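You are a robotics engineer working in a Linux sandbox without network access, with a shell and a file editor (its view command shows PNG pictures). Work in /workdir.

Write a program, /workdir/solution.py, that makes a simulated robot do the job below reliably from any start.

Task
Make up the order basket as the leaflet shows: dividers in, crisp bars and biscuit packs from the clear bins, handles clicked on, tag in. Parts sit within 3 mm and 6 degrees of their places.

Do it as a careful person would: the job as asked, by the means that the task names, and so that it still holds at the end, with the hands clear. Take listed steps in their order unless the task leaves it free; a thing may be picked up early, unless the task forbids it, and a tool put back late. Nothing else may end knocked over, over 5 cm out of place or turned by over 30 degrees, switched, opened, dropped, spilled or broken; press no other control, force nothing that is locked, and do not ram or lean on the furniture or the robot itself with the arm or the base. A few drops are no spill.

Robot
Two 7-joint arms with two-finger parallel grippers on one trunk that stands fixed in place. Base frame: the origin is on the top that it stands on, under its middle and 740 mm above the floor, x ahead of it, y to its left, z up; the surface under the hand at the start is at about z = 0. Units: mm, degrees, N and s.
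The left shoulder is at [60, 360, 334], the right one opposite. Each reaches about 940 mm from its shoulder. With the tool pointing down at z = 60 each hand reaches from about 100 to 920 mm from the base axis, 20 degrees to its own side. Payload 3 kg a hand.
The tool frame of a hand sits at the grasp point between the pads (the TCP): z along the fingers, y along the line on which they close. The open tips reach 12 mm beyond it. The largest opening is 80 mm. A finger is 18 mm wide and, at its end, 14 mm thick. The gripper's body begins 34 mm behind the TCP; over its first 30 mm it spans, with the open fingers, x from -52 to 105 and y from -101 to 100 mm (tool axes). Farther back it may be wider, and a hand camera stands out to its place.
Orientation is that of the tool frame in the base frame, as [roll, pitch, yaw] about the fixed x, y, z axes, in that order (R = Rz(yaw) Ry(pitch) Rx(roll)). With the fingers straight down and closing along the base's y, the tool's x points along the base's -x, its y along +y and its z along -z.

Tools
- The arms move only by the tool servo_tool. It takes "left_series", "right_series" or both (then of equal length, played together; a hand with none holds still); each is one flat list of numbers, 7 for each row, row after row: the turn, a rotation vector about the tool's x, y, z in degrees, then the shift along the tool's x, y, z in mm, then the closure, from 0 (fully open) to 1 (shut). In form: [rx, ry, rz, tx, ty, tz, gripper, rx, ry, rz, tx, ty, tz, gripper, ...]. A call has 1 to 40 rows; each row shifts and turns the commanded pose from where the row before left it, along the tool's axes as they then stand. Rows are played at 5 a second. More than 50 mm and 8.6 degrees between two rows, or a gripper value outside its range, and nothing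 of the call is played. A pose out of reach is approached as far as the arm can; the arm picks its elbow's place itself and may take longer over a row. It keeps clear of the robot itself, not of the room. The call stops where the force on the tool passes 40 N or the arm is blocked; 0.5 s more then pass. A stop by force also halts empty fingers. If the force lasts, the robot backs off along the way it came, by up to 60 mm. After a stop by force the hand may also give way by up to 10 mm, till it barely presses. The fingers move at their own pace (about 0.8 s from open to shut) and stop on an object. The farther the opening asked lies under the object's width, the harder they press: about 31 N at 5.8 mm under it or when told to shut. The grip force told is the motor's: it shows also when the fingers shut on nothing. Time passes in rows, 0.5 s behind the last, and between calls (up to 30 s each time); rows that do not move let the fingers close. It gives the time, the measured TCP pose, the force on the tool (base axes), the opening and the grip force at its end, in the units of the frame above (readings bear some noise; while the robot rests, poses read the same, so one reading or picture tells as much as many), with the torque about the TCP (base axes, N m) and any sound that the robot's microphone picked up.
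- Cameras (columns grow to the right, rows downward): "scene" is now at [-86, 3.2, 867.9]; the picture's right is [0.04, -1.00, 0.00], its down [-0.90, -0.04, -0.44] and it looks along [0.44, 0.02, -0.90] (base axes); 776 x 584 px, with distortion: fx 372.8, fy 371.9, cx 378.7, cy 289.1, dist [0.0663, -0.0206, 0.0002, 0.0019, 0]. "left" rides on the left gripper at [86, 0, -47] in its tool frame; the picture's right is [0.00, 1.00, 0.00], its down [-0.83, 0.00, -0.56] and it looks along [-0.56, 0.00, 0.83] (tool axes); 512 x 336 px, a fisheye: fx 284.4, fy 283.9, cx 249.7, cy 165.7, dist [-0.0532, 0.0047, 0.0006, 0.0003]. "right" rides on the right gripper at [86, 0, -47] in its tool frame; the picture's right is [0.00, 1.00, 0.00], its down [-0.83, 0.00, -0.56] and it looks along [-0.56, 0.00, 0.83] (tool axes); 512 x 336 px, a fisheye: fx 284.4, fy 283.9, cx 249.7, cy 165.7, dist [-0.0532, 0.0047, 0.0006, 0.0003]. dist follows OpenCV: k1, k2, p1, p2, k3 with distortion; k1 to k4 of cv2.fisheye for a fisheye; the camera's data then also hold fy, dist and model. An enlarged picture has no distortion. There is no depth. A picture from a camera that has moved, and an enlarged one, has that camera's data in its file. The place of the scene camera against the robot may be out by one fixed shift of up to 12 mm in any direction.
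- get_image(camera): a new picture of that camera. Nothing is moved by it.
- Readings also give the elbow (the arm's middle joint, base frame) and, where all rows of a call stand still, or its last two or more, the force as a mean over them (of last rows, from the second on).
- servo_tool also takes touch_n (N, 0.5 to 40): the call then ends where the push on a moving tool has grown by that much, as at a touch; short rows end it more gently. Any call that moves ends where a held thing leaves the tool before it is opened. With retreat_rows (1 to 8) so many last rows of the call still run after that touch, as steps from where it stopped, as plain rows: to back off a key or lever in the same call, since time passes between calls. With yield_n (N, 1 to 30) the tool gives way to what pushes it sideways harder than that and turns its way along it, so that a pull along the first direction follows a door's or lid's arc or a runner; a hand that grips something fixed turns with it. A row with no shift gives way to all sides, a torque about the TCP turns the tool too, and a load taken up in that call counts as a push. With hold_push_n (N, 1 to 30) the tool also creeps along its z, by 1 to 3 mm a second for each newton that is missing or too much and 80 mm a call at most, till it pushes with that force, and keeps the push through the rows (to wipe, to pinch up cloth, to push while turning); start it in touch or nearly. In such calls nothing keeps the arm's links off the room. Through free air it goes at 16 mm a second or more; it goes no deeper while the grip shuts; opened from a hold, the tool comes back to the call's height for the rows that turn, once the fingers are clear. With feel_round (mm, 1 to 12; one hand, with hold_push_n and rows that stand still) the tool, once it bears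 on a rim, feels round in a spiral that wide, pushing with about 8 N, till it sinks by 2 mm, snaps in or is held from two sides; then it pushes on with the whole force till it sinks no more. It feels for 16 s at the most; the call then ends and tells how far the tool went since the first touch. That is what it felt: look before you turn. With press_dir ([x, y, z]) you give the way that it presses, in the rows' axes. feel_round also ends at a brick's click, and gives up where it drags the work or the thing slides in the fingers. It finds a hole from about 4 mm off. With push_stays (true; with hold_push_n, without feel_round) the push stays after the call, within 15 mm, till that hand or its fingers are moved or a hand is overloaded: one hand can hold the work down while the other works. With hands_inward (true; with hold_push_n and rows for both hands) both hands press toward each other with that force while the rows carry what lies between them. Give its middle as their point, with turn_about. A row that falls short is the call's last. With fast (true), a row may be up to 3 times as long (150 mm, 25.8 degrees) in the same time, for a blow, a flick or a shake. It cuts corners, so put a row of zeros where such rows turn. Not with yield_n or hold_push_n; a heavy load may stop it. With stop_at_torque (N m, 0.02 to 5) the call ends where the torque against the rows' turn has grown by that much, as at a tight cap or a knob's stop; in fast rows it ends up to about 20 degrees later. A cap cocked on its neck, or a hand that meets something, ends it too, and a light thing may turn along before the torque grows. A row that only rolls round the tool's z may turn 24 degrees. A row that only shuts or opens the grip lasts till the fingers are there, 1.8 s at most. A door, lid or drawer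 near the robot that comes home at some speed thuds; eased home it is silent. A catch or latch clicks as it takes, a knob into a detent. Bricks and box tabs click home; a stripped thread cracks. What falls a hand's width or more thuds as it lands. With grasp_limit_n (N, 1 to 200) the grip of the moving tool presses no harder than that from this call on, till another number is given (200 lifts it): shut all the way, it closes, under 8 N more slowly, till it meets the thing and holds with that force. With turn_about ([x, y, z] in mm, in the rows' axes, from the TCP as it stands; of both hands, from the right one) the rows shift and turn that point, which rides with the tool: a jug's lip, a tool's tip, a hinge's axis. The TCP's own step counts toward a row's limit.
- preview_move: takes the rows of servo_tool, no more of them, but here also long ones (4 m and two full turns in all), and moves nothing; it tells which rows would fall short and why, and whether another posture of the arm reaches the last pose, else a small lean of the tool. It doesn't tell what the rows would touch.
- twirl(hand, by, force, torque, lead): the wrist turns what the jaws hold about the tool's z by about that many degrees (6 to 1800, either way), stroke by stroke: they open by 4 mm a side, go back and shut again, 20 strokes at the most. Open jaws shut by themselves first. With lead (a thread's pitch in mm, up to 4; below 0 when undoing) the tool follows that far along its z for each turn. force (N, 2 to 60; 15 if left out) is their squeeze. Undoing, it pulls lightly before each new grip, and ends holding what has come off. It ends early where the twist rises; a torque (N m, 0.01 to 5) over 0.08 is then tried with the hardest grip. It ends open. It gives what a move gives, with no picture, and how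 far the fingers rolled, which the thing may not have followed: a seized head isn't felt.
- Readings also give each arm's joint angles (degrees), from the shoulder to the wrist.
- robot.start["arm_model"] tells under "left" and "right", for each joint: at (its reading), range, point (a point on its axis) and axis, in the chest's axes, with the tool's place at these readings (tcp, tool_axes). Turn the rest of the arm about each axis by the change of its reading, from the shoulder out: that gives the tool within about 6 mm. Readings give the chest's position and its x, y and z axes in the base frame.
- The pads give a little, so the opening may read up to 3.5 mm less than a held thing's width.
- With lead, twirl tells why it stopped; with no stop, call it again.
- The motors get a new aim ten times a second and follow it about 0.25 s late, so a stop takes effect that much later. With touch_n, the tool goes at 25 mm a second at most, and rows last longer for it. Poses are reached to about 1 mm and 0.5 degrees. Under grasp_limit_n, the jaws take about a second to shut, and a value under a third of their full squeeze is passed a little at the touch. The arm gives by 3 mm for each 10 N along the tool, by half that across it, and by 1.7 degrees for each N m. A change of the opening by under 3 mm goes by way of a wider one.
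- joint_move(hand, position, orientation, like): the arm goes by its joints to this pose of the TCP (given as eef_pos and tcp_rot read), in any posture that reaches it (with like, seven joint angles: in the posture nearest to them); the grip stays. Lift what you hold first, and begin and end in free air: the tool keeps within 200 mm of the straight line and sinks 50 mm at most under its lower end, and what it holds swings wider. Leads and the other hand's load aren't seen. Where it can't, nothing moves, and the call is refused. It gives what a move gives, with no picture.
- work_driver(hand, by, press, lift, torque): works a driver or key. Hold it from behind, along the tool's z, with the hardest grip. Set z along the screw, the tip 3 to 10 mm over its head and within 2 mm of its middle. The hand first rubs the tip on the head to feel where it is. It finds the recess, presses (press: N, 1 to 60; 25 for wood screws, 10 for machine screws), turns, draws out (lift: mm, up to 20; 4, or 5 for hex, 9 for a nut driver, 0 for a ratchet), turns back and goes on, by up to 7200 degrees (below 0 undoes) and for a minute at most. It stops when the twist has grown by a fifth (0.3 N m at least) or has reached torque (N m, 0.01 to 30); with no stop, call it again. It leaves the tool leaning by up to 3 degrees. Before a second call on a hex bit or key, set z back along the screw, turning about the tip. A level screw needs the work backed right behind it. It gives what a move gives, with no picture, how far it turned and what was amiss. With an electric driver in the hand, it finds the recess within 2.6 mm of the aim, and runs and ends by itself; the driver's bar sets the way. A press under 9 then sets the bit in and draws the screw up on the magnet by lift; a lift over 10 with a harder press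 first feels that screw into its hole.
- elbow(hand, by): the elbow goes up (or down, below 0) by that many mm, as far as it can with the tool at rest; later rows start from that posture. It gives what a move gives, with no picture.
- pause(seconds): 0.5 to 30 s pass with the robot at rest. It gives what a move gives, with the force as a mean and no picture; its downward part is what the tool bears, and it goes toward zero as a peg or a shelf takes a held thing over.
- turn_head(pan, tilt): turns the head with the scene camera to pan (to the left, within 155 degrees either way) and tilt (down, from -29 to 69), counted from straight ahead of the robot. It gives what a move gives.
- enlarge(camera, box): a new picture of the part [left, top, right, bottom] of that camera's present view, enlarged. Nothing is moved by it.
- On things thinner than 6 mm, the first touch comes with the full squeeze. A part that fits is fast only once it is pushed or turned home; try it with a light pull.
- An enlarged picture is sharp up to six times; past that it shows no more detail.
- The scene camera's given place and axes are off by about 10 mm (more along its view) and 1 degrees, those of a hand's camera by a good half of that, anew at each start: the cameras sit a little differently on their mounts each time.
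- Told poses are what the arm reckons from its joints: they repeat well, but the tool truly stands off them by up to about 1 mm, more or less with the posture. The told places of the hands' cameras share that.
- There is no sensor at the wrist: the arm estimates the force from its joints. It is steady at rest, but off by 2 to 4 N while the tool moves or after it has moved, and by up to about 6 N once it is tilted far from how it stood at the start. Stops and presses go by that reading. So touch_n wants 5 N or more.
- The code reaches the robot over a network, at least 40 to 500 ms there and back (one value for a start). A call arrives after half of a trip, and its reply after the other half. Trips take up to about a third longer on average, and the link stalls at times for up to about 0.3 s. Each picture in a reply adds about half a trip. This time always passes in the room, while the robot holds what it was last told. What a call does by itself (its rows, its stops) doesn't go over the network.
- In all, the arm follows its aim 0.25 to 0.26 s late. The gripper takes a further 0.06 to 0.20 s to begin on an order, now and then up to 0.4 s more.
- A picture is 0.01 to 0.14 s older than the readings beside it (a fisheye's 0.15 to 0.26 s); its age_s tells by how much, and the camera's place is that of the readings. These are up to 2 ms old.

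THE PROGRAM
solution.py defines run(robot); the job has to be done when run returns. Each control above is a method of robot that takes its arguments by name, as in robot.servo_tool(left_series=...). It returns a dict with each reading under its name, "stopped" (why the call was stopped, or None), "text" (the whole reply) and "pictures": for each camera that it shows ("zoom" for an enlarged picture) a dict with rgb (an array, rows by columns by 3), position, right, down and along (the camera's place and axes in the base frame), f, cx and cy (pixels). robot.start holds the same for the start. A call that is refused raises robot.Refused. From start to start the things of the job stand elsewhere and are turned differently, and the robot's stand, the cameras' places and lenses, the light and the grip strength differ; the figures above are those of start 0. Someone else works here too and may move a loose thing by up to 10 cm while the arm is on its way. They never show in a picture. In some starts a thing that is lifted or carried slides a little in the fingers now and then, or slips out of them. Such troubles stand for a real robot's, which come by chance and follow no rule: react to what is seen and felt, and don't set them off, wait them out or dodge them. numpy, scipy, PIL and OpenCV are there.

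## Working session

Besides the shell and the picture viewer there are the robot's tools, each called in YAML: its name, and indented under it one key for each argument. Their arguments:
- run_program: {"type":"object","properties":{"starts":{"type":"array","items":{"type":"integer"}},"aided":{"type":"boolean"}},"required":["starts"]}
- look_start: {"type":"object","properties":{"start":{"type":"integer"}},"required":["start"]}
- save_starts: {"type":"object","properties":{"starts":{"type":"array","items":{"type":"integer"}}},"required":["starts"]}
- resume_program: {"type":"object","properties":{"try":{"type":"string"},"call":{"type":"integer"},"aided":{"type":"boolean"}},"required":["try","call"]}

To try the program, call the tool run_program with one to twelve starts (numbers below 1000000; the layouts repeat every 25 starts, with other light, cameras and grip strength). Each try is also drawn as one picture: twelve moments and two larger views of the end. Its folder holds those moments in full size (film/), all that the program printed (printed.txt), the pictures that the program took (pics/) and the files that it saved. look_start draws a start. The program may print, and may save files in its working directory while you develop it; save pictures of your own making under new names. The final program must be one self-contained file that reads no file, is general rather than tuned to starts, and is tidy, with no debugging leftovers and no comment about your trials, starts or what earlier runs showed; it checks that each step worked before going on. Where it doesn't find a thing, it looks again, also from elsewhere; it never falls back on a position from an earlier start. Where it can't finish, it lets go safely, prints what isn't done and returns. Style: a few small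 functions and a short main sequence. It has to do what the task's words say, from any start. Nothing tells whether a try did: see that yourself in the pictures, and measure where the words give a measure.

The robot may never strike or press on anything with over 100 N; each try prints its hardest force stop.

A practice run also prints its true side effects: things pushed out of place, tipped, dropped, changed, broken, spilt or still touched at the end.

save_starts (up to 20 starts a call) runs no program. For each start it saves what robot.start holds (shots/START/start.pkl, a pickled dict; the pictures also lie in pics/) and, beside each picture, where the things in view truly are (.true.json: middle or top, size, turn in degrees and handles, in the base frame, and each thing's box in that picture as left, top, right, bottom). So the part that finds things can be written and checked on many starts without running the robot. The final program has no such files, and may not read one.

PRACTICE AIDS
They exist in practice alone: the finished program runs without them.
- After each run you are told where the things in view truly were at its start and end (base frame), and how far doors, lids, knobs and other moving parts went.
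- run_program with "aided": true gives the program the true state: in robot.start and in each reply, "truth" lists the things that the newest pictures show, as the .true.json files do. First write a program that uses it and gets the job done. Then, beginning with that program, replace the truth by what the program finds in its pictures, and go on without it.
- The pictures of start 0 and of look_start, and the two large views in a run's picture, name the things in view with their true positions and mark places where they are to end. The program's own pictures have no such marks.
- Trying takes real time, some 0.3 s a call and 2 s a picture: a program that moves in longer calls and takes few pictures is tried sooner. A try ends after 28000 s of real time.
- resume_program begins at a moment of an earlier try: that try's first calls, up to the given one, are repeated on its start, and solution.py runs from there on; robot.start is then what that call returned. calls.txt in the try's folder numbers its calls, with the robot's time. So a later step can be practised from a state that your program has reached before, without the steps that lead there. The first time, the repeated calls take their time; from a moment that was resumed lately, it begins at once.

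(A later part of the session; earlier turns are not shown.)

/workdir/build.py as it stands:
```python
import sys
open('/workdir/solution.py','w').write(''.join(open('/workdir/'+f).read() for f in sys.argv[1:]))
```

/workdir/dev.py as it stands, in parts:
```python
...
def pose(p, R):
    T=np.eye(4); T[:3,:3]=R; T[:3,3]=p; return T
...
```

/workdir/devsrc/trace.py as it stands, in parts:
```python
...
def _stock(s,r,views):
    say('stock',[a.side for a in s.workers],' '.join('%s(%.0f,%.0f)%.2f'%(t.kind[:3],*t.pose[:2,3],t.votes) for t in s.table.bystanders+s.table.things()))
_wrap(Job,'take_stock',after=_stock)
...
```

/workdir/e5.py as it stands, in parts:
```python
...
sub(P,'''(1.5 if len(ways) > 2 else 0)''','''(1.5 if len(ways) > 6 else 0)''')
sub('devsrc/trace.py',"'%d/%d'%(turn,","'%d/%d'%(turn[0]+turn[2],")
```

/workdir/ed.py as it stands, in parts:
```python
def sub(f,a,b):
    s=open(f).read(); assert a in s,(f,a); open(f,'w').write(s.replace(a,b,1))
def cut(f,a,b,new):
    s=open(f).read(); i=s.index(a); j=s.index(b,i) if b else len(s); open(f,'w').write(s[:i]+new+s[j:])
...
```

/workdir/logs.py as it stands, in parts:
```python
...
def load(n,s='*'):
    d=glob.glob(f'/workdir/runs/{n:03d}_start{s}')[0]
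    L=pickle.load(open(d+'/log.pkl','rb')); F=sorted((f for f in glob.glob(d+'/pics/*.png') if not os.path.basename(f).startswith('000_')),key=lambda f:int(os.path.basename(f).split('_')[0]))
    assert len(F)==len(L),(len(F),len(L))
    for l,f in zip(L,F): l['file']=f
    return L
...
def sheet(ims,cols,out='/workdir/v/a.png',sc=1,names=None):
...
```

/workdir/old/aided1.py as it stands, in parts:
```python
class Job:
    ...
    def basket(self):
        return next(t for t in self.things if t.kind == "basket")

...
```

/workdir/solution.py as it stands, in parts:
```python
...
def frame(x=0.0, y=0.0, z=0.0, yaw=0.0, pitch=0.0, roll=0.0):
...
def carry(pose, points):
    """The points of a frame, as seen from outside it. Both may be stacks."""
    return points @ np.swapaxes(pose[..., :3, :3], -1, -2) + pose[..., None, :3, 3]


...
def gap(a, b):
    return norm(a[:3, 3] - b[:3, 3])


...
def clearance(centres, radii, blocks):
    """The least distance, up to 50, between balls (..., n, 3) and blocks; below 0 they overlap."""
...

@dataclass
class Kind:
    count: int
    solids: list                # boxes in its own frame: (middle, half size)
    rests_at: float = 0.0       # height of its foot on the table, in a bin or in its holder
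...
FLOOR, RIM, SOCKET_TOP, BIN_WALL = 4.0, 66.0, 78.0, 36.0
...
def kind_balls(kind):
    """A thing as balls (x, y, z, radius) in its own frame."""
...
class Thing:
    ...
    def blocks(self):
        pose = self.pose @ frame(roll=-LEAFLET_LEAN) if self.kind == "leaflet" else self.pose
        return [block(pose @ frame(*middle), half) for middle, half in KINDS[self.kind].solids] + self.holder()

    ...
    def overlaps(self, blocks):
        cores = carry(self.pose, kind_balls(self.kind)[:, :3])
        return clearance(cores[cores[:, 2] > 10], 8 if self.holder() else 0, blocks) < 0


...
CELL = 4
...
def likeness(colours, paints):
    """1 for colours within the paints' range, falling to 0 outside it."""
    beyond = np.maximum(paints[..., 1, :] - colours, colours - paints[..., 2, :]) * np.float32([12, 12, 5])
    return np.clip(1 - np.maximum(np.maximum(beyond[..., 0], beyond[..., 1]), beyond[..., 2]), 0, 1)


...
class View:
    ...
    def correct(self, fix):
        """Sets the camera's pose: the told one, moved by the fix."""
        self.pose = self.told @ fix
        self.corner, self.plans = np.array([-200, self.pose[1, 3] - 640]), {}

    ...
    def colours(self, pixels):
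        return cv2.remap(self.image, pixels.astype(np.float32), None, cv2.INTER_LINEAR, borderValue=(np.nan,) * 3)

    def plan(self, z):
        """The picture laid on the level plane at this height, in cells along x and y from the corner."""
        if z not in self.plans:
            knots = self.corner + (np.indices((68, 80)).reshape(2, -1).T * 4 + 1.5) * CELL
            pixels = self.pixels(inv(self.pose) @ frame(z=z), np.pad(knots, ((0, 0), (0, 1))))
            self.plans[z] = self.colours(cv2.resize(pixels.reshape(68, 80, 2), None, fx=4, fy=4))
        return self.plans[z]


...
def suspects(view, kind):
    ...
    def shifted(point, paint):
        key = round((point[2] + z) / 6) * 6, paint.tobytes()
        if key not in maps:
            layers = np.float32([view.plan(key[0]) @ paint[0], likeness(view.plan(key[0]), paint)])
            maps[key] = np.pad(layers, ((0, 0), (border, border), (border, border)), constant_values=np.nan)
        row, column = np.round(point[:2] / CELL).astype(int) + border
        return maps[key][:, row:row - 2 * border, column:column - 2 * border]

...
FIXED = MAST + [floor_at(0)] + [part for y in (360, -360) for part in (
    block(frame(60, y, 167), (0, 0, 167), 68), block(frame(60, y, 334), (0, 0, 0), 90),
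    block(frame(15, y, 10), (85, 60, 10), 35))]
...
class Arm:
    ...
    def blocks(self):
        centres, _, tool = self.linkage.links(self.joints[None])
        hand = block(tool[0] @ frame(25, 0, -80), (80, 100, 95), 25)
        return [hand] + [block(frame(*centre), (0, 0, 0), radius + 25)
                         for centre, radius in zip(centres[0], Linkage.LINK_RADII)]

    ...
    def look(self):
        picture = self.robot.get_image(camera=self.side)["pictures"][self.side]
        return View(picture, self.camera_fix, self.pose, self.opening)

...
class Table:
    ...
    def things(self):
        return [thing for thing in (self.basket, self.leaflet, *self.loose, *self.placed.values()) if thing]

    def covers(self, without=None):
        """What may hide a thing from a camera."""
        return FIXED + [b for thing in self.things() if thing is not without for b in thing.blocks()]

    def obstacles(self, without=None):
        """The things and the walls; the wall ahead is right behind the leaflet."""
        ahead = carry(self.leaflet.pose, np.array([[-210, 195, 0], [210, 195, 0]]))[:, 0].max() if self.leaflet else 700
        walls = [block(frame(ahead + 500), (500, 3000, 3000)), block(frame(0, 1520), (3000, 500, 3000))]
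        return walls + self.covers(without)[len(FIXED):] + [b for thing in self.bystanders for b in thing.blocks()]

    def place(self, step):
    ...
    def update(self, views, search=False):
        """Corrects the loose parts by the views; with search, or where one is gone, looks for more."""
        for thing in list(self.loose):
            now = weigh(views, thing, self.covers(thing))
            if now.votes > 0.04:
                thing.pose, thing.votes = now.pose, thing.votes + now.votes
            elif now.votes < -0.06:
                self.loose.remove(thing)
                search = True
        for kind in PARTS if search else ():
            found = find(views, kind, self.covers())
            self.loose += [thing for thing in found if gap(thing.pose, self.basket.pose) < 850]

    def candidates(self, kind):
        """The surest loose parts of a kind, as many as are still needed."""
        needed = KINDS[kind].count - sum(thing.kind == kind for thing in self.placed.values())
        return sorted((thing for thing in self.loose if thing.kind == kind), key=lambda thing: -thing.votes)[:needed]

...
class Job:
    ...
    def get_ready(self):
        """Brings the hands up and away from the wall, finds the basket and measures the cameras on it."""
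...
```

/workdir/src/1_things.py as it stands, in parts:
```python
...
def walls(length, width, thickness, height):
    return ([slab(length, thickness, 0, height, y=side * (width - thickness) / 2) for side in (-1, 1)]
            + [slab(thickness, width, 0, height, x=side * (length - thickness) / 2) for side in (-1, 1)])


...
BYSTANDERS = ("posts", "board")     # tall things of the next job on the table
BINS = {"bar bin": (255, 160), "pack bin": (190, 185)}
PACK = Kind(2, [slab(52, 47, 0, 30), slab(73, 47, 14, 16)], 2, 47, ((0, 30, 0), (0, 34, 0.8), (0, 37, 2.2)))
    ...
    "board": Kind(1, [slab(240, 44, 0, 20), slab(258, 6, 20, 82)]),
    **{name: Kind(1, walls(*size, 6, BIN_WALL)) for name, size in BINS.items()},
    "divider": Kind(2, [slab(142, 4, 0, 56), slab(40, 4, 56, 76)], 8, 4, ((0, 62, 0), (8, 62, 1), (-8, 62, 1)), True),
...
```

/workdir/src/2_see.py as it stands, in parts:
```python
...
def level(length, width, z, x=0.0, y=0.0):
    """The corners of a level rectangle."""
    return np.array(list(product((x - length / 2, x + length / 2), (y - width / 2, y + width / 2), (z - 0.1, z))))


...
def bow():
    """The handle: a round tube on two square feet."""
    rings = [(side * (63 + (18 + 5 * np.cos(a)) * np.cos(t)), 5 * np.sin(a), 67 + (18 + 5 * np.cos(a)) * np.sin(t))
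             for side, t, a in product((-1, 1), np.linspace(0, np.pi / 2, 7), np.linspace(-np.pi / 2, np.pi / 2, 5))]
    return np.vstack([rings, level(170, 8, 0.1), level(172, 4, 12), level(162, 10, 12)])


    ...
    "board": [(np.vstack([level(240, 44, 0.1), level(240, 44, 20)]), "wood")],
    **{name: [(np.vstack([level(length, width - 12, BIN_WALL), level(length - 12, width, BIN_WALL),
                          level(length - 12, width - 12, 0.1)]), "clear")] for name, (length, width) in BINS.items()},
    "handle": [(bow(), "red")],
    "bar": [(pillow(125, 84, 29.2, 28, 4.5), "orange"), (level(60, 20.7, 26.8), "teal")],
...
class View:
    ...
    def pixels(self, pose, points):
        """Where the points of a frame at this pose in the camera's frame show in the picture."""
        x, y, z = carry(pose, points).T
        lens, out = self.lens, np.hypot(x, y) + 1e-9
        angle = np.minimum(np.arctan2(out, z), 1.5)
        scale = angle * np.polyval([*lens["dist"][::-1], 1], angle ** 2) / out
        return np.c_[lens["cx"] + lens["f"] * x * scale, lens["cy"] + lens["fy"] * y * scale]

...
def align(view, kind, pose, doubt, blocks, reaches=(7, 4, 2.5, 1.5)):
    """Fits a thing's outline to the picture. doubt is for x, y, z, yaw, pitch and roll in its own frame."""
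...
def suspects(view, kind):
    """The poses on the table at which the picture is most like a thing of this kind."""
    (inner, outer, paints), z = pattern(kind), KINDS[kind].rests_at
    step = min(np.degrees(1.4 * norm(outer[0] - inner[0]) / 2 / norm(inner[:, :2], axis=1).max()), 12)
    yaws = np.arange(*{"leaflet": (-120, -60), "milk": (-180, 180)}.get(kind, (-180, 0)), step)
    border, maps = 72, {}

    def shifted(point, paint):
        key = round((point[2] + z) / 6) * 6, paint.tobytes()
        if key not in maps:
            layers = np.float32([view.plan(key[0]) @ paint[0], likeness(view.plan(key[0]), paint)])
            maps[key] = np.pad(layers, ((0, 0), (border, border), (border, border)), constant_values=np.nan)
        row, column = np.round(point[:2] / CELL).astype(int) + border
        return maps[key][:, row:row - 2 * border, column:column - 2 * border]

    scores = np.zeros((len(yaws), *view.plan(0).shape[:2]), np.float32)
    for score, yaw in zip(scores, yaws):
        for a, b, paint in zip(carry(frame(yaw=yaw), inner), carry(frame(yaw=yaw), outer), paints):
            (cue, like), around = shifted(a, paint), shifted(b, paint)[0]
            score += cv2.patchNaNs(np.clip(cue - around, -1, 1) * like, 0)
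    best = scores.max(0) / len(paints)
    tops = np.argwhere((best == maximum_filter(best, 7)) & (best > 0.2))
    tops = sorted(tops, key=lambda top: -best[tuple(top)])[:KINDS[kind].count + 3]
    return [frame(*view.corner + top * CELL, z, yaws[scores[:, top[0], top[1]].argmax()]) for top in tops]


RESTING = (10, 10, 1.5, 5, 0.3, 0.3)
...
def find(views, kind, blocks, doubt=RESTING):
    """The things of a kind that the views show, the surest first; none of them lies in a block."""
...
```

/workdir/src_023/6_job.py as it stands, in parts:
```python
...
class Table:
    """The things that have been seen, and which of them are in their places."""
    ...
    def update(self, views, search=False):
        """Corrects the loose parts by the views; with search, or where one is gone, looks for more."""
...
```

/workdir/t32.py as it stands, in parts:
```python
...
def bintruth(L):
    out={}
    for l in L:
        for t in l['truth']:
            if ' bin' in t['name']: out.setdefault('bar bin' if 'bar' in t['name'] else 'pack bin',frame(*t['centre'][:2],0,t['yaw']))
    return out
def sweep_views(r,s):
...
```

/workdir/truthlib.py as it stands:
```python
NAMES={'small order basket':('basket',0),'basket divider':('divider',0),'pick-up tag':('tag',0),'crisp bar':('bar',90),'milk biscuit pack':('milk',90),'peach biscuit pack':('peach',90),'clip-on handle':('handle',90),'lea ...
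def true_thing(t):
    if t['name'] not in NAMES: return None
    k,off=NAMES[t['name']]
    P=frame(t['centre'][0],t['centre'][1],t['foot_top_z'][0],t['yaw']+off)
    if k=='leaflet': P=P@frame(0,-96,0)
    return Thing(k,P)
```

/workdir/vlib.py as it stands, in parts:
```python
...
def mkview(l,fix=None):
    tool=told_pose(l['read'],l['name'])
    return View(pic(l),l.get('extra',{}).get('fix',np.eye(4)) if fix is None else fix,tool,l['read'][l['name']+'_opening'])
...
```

```bash
cd /workdir; cat > t33.py <<'E'
from t32 import *
ims=[];names=[]
for n,s,k,kind in ((23,116,176,'bar bin'),(23,108,258,'pack bin')):
    L=load(n,s); l=[l for l in L if l.get('n')==k][0]; P=bintruth(L)[kind]
    v=mkview(l); P=align(v,kind,P,RESTING,[]).pose; Lg,W=BINS[kind]
    print(np.round((inv(P)@v.pose)[:3,3]))
    c=v.image@np.float32([-1,1,0])*700; c=c-np.median(c)+128
    g=np.clip(128+(v.image[...,2]-np.median(v.image[...,2]))*500,0,255)
    for z in (36,0):
      for img in (c,g):
        xs,ys=np.meshgrid(np.arange(-150,150,0.5),np.arange(-110,110,0.5))
        px=v.pixels(inv(v.pose)@P,np.c_[xs.ravel(),ys.ravel(),0*xs.ravel()+z]).reshape(*xs.shape,2).astype(np.float32)
        im=np.dstack([np.clip(cv2.remap(img.astype(np.float32),px,None,cv2.INTER_CUBIC),0,255).astype(np.uint8)]*3).copy()
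        for d in (0,10):
          for sx,sy in product((-1,1),(-1,1)):
            x,y=int(300+sx*(Lg-2*d)),int(220+sy*(W-2*d))
            cv2.line(im,(x,220+sy*30),(x,220+sy*50),(255,0,0),1); cv2.line(im,(300+sx*50,y),(300+sx*70,y),(255,0,0),1)
        if img is c or z==36: ims.append(im); names.append((n,s,z))
sheet(ims,3,names=names)
E
rm -f v/a.png; python3 t33.py
```

```text
[ 22.  -3. 303.]
[-39.   3. 318.]
```

View /workdir/v/a.png

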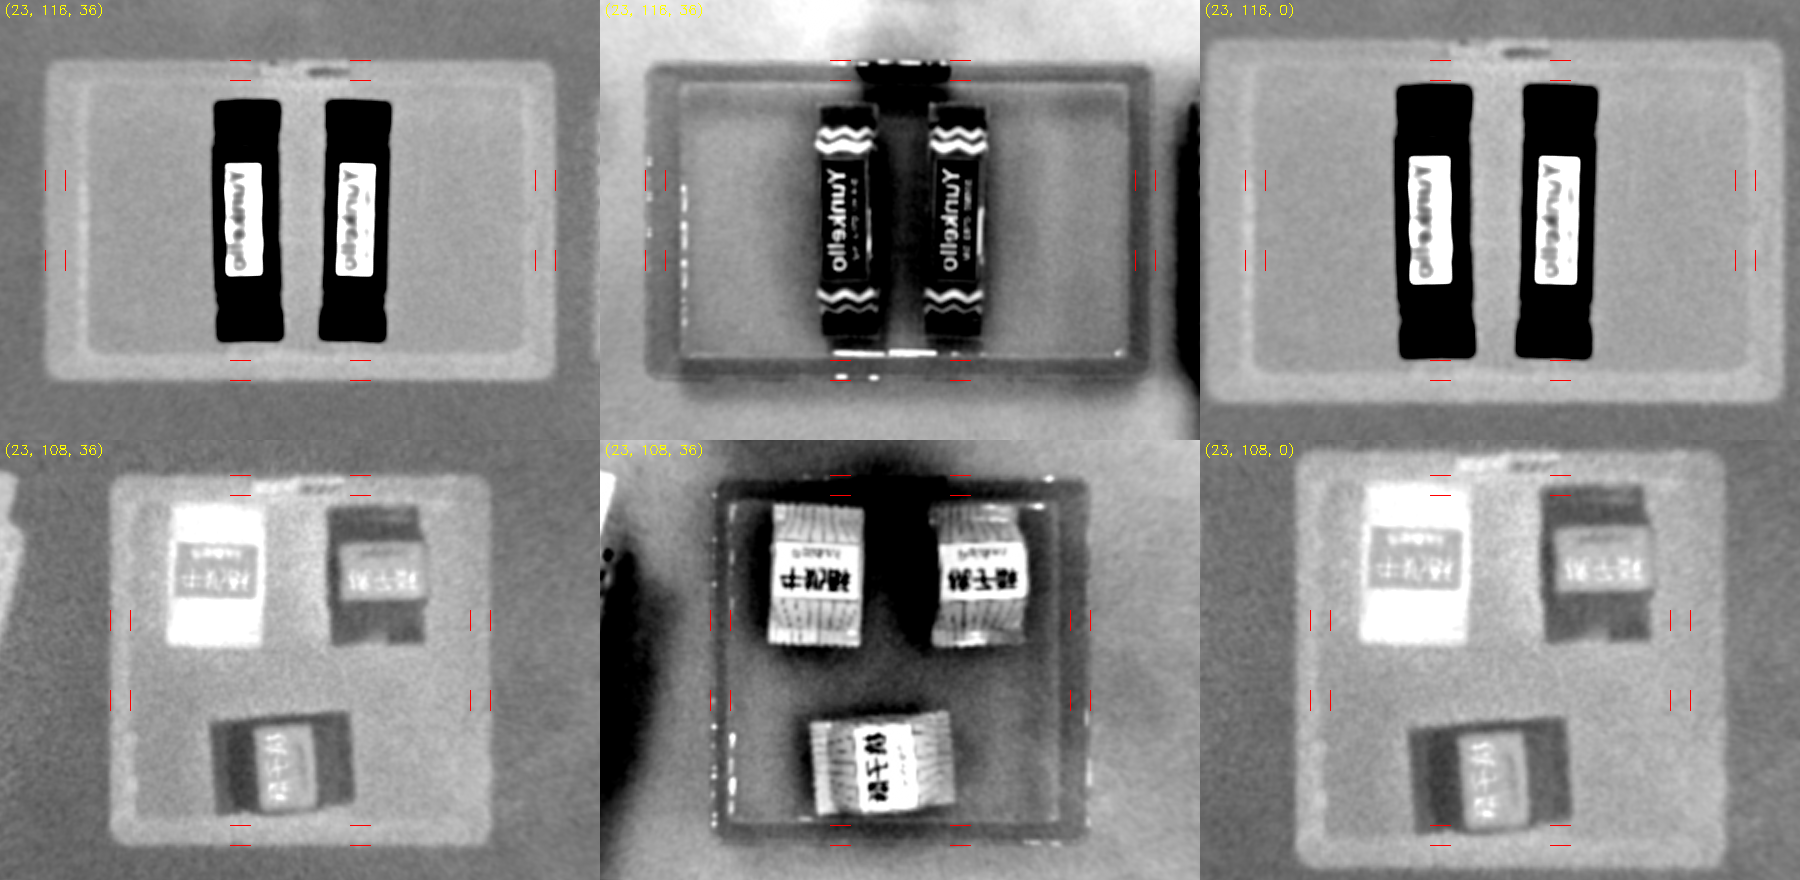

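```bash
cd /workdir; python3 - <<'E'
from ed import *
sub(T,'"pack bin": (190, 185)}','"pack bin": (187.5, 187.5)}')
sub(T,'walls(*size, 6, BIN_WALL)','walls(*size, 3.5, BIN_WALL)')
sub(T,'''        cores = carry(self.pose, kind_balls(self.kind)[:, :3])
        return clearance(''','''        cores = carry(self.pose, kind_balls(self.kind)[:, :3])
        return self.kind not in BINS and clearance(''')
cut(S,'''    **{name: [(np.vstack([level(length, width - 12''','''    "handle": [(bow()''','''    **{name: [(np.vstack([level(length - cut, width - 8 + cut, z) for cut in (0, 8) for z in (0.1, BIN_WALL)]), "clear")]
       for name, (length, width) in BINS.items()},
''')
sub(S,'''"milk": (-180, 180)}''','''"milk": (-180, 180), "pack bin": (-90, 0)}''')
sub(J,'''        return FIXED + [b for thing in self.things() if thing is not without for b in thing.blocks()]
''','''        return FIXED + [b for thing in self.things() if thing is not without and thing.kind not in BINS
                        for b in thing.blocks()]
''')
sub(J,'''        return walls + self.covers(without)[len(FIXED):] + [b for thing in self.bystanders for b in thing.blocks()]
''','''        return walls + [b for thing in self.things() + self.bystanders if thing is not without for b in thing.blocks()]
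''')
sub(J,'''            self.loose += [thing for thing in found if gap(thing.pose, self.basket.pose) < 850]
''','''            self.loose += [thing for thing in found if gap(thing.pose, self.basket.pose) < 850]
        for kind in BINS if search else ():
            taken = [thing for thing in self.things() if thing.kind in ("basket", "leaflet", *BINS)]
            found = [] if self.candidates(kind) else find(views, kind, self.covers())
            self.loose += [thing for thing in found if all(gap(thing.pose, other.pose) > 150 for other in taken)][:1]
''')
sub('devsrc/trace.py',"t.kind[:3],*t.pose","t.kind[:3]+'B'*(t.kind in BINS),*t.pose")
E
cat ed.py; sed -n '/^def level/,/^def bow/p' src/2_see.py | head -5; grep -n '"handle": \[(bow' -B3 src/2_see.py
cat > exp/survey.py <<'E'

def run(robot):
    job = Job(robot)
    job.get_ready()
    job.arm.look()
E
python3 build.py src/[0-9]_*.py truthlib.py devsrc/trace.py exp/survey.py devsrc/spy.py; python3 -c "exec(open('/workdir/solution.py').read())"
```

```text
def sub(f,a,b):
    s=open(f).read(); assert a in s,(f,a); open(f,'w').write(s.replace(a,b,1))
def cut(f,a,b,new):
    s=open(f).read(); i=s.index(a); j=s.index(b,i) if b else len(s); open(f,'w').write(s[:i]+new+s[j:])
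H,T,S,A,M,P,J=['/workdir/src/'+x+'.py' for x in('0_head','1_things','2_see','3_arm','4_move','5_plan','6_job')]
def level(length, width, z, x=0.0, y=0.0):
    """The corners of a level rectangle."""
    return np.array(list(product((x - length / 2, x + length / 2), (y - width / 2, y + width / 2), (z - 0.1, z))))


63-    "board": [(np.vstack([level(240, 44, 0.1), level(240, 44, 20)]), "wood")],
64-    **{name: [(np.vstack([level(length - cut, width - 8 + cut, z) for cut in (0, 8) for z in (0.1, BIN_WALL)]), "clear")]
65-       for name, (length, width) in BINS.items()},
66:    "handle": [(bow(), "red")],
```

run_program:
  starts: [201,204,205,211,212,214,217]
  aided: true

```text
start 201: the simulator could not run this start; take another

start 204: the simulator could not run this start; take another

start 205: the simulator could not run this start; take another

start 211: the simulator could not run this start; take another

start 212: the simulator could not run this start; take another

start 214: the simulator could not run this start; take another

start 217: the simulator could not run this start; take another
```

```bash
cd /workdir; ls runs | tail -4; tail -c 400 solution.py | head -5; grep -c "job.arm.look()" solution.py
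```

```text
024_start211
024_start212
024_start214
024_start217
.StringIO()
    try: _run(SPY)
    except Exception: _tb.print_exc(); print(_tb.format_exc())
    finally:
        SPY.save(); say('end; cpu',_time.process_time()); _sys.stdout=_out
1
```

run_program:
  starts: [201,204,205,211,212,214]
  aided: true

```text
start 201: the simulator could not run this start; take another

start 204: the simulator could not run this start; take another

start 205: the simulator could not run this start; take another

start 211: the simulator could not run this start; take another

start 212: the simulator could not run this start; take another

start 214: the simulator could not run this start; take another
```

```bash
cd /workdir; ls -la runs/024_start211 runs/025_start201 2>&1 | head -20; cat runs/024_start211/printed.txt 2>/dev/null | head; df -h /workdir /tmp | head; free -m; ps aux --sort=-%cpu | head -5
```

```text
runs/024_start211:
total 96
drwxr-xr-x  4 agent agent  4096 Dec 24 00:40 .
drwxr-xr-x 63 agent agent  4096 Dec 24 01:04 ..
drwxr-xr-x  2 agent agent  4096 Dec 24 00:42 .link
drwxr-xr-x  2 agent agent  4096 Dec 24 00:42 pics
-rw-r--r--  1 agent agent     0 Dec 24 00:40 printed.txt
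-rw-r--r--  1 agent agent 78467 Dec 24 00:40 solution.py

runs/025_start201:
total 96
drwxr-xr-x  4 agent agent  4096 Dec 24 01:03 .
drwxr-xr-x 63 agent agent  4096 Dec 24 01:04 ..
drwxr-xr-x  2 agent agent  4096 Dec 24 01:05 .link
drwxr-xr-x  2 agent agent  4096 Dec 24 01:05 pics
-rw-r--r--  1 agent agent     0 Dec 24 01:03 printed.txt
-rw-r--r--  1 agent agent 78467 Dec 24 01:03 solution.py
Filesystem      Size  Used Avail Use% Mounted on
/dev/vda        252G  2.4G   79G   3% /
/dev/vda        252G  2.4G   79G   3% /
               total        used        free      shared  buff/cache   available
Mem:            3984         306        3743          13         117        3678
Swap:              0           0           0
USER       PID %CPU %MEM    VSZ   RSS TTY      STAT START   TIME COMMAND
root        52  1.2  0.0      0     0 ?        S    Dec23   6:24 [kswapd0]
root         1  0.4  0.3  66420 13964 ?        S<Ll Dec23   2:04 /process_api --firecracker-init --addr 0.0.0.0:2024 --max-ws-buffer-size 32768 --block-local-connections --log-vsock-port 5002 --control-vsock-port 5001 --listen-vsock-port 2024 --tcp-readiness-only --auth-required
root      7615  0.3  0.0      0     0 ?        I    01:14   0:00 [kdamond.0]
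```

run_program:
  starts: [218]
  aided: true

```text
start 218: the program ran to its end; ended at 96 s after 39 calls; force stops 0; side effects: none; picture: runs/026_start218/film.png
truly, at the start (base frame, mm): small order basket middle [354.0, -391.0, 39.0], turned -90.0 degrees; basket divider middle [520.0, -255.0, 46.0], turned -94.0 degrees; basket divider middle [501.0, -524.0, 46.0], turned -94.0 degrees; pick-up tag middle [510.0, -390.0, 34.0], turned -94.0 degrees; crisp bar middle [326.0, 68.0, 18.0], turned -85.0 degrees; crisp bar middle [596.0, -81.0, 14.0], turned 31.0 degrees; crisp bar middle [102.0, -177.0, 14.0], turned 31.0 degrees; crisp bar middle [324.0, -66.0, 18.0], turned 95.0 degrees; milk biscuit pack middle [72.0, -605.0, 15.0], turned -146.0 degrees; milk biscuit pack middle [355.0, -668.0, 19.0], turned -92.0 degrees; peach biscuit pack middle [307.0, -762.0, 19.0], turned -118.0 degrees; peach biscuit pack middle [584.0, -671.0, 15.0], turned 43.0 degrees; clip-on handle middle [464.0, -46.0, 53.0], turned -4.0 degrees; clip-on handle middle [446.0, -778.0, 53.0], turned -1.0 degrees; low biscuit pack bin middle [310.0, -710.0, 18.0], turned -90.0 degrees; left handle holder middle [464.0, -46.0, 10.0], turned -94.0 degrees
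truly, at the end (base frame, mm): small order basket middle [354.0, -391.0, 39.0], turned -90.0 degrees; basket divider middle [520.0, -255.0, 46.0], turned -94.0 degrees; basket divider middle [501.0, -524.0, 46.0], turned -94.0 degrees; pick-up tag middle [510.0, -390.0, 34.0], turned -94.0 degrees; crisp bar middle [326.0, 68.0, 18.0], turned -85.0 degrees; crisp bar middle [596.0, -81.0, 14.0], turned 31.0 degrees; crisp bar middle [102.0, -177.0, 14.0], turned 31.0 degrees; crisp bar middle [324.0, -66.0, 18.0], turned 95.0 degrees; milk biscuit pack middle [72.0, -605.0, 15.0], turned -146.0 degrees; milk biscuit pack middle [355.0, -668.0, 19.0], turned -92.0 degrees; peach biscuit pack middle [307.0, -762.0, 19.0], turned -118.0 degrees; peach biscuit pack middle [584.0, -671.0, 15.0], turned 43.0 degrees; clip-on handle middle [464.0, -46.0, 53.0], turned -4.0 degrees; clip-on handle middle [446.0, -778.0, 53.0], turned -1.0 degrees; divider holder middle [510.0, -390.0, 10.0], turned -94.0 degrees; leaflet middle [674.0, -395.0, 133.0], turned -90.0 degrees
```

```bash
cd /workdir; rm -rf runs/024_* runs/025_*; cat runs/026_start218/trace.txt | cut -c1-400; cat > t34.py <<'E'
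from t32 import *
import resource,cProfile,pstats
L,V,things=sweep_views(23,108)
print('rss',resource.getrusage(0).ru_maxrss/1024)
def go():
    global T
    T=Table(); T.basket=find(V,'basket',FIXED)[0]; T.leaflet=find(V,'leaflet',FIXED)[0]; T.update(V,True)
    for k in BYSTANDERS: find(V,k,FIXED)
cProfile.run('go()','/tmp/p'); print('rss',resource.getrusage(0).ru_maxrss/1024, len(V[0].plans))
pstats.Stats('/tmp/p').sort_stats('cumtime').print_stats(16)
E
OMP_NUM_THREADS=1 python3 t34.py | cut -c1-140
```

```text
[38 t=66] camera right 4 [-4.5, 2.0, 11.3]
[38 t=66] camera left 0 [0.0, 0.0, 0.0]
[38 t=66] stock ['right'] pos(261,204)0.26 bas(355,-391)0.00 lea(578,-395)0.34 han(465,-50)0.70 han(448,-781)0.43 bar(330,-62)1.09 bar(596,-83)0.74 bar(327,69)0.72 bar(106,-174)0.72 pea(580,-672)0.68 pea(304,-761)0.63 mil(74,-602)0.60 mil(354,-668)0.58 tag(511,-390)0.83 div(501,-525)0.77 div(522,-255)0.64 barB(336,-14)1.16 pacB(309,-711)0.53
[39 t=66] end; cpu 63.4
rss 133.09765625
rss 872.453125 36
Thu Dec 24 01:24:57 2026    /tmp/p

         19799385 function calls (19783380 primitive calls) in 113.432 seconds

   Ordered by: cumulative time
   List reduced from 228 to 16 due to restriction <16>

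   ncalls  tottime  percall  cumtime  percall filename:lineno(function)
        1    0.000    0.000  113.437  113.437 {built-in method builtins.exec}
        1    0.000    0.000  113.436  113.436 <string>:1(<module>)
        1    0.001    0.001  113.436  113.436 /workdir/t34.py:5(go)
       12    0.034    0.003  113.421    9.452 src/2_see.py:306(find)
      180   40.265    0.224   79.079    0.439 src/2_see.py:243(suspects)
        1    0.002    0.002   54.648   54.648 src/6_job.py:54(update)
     1675    0.051    0.000   32.340    0.019 src/2_see.py:273(sight)
     1876    0.187    0.000   32.073    0.017 src/2_see.py:222(align)
   489360    7.248    0.000   21.094    0.000 src/2_see.py:250(shifted)
    10490    3.571    0.000   17.782    0.002 src/2_see.py:173(match)
31712/15707    0.077    0.000   15.857    0.001 {built-in method builtins.sorted}
       86    0.001    0.000   15.766    0.183 src/2_see.py:316(<genexpr>)
       74    0.032    0.000   15.765    0.213 src/2_see.py:293(weigh)
     7504    1.075    0.000   15.620    0.002 src/2_see.py:211(adjust)
   157584    0.736    0.000   13.233    0.000 src/2_see.py:227(<lambda>)
   189594    3.656    0.000   12.697    0.000 src/2_see.py:144(pixels)
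```

```bash
cd /workdir; python3 - <<'E'
from ed import *
sub(S,"self.corner, self.plans = np.array([-200, self.pose[1, 3] - 640]), {}","self.corner = np.array([-200, self.pose[1, 3] - 640])")
cut(S,"        if z not in self.plans:","\n\n@dataclass\nclass Sighting",'''        knots = self.corner + (np.indices((68, 80)).reshape(2, -1).T * 4 + 1.5) * CELL
        pixels = self.pixels(inv(self.pose) @ frame(z=z), np.pad(knots, ((0, 0), (0, 1))))
        return self.colours(cv2.resize(pixels.reshape(68, 80, 2), None, fx=4, fy=4))
''')
sub(S,"            layers = np.float32([view.plan(key[0]) @ paint[0], likeness(view.plan(key[0]), paint)])\n","            plan = view.plan(key[0])\n            layers = np.float32([plan @ paint[0], likeness(plan, paint)])\n")
E
sed -i 's/, len(V\[0\].plans))/)/; s/print_stats(16)/print_stats(6)/' t34.py; OMP_NUM_THREADS=1 python3 t34.py | cut -c1-140; python3 build.py src/[0-9]_*.py truthlib.py devsrc/trace.py exp/survey.py devsrc/spy.py; python3 -c "exec(open('/workdir/solution.py').read())"
```

```text
rss 133.4140625
rss 217.171875
Thu Dec 24 01:52:39 2026    /tmp/p

         19946865 function calls (19930860 primitive calls) in 92.056 seconds

   Ordered by: cumulative time
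   List reduced from 228 to 6 due to restriction <6>

   ncalls  tottime  percall  cumtime  percall filename:lineno(function)
        1    0.000    0.000   92.059   92.059 {built-in method builtins.exec}
        1    0.000    0.000   92.059   92.059 <string>:1(<module>)
        1    0.001    0.001   92.059   92.059 /workdir/t34.py:5(go)
       12    0.057    0.005   92.045    7.670 src/2_see.py:305(find)
      180   30.896    0.172   63.962    0.355 src/2_see.py:241(suspects)
        1    0.001    0.001   46.792   46.792 src/6_job.py:54(update)
```

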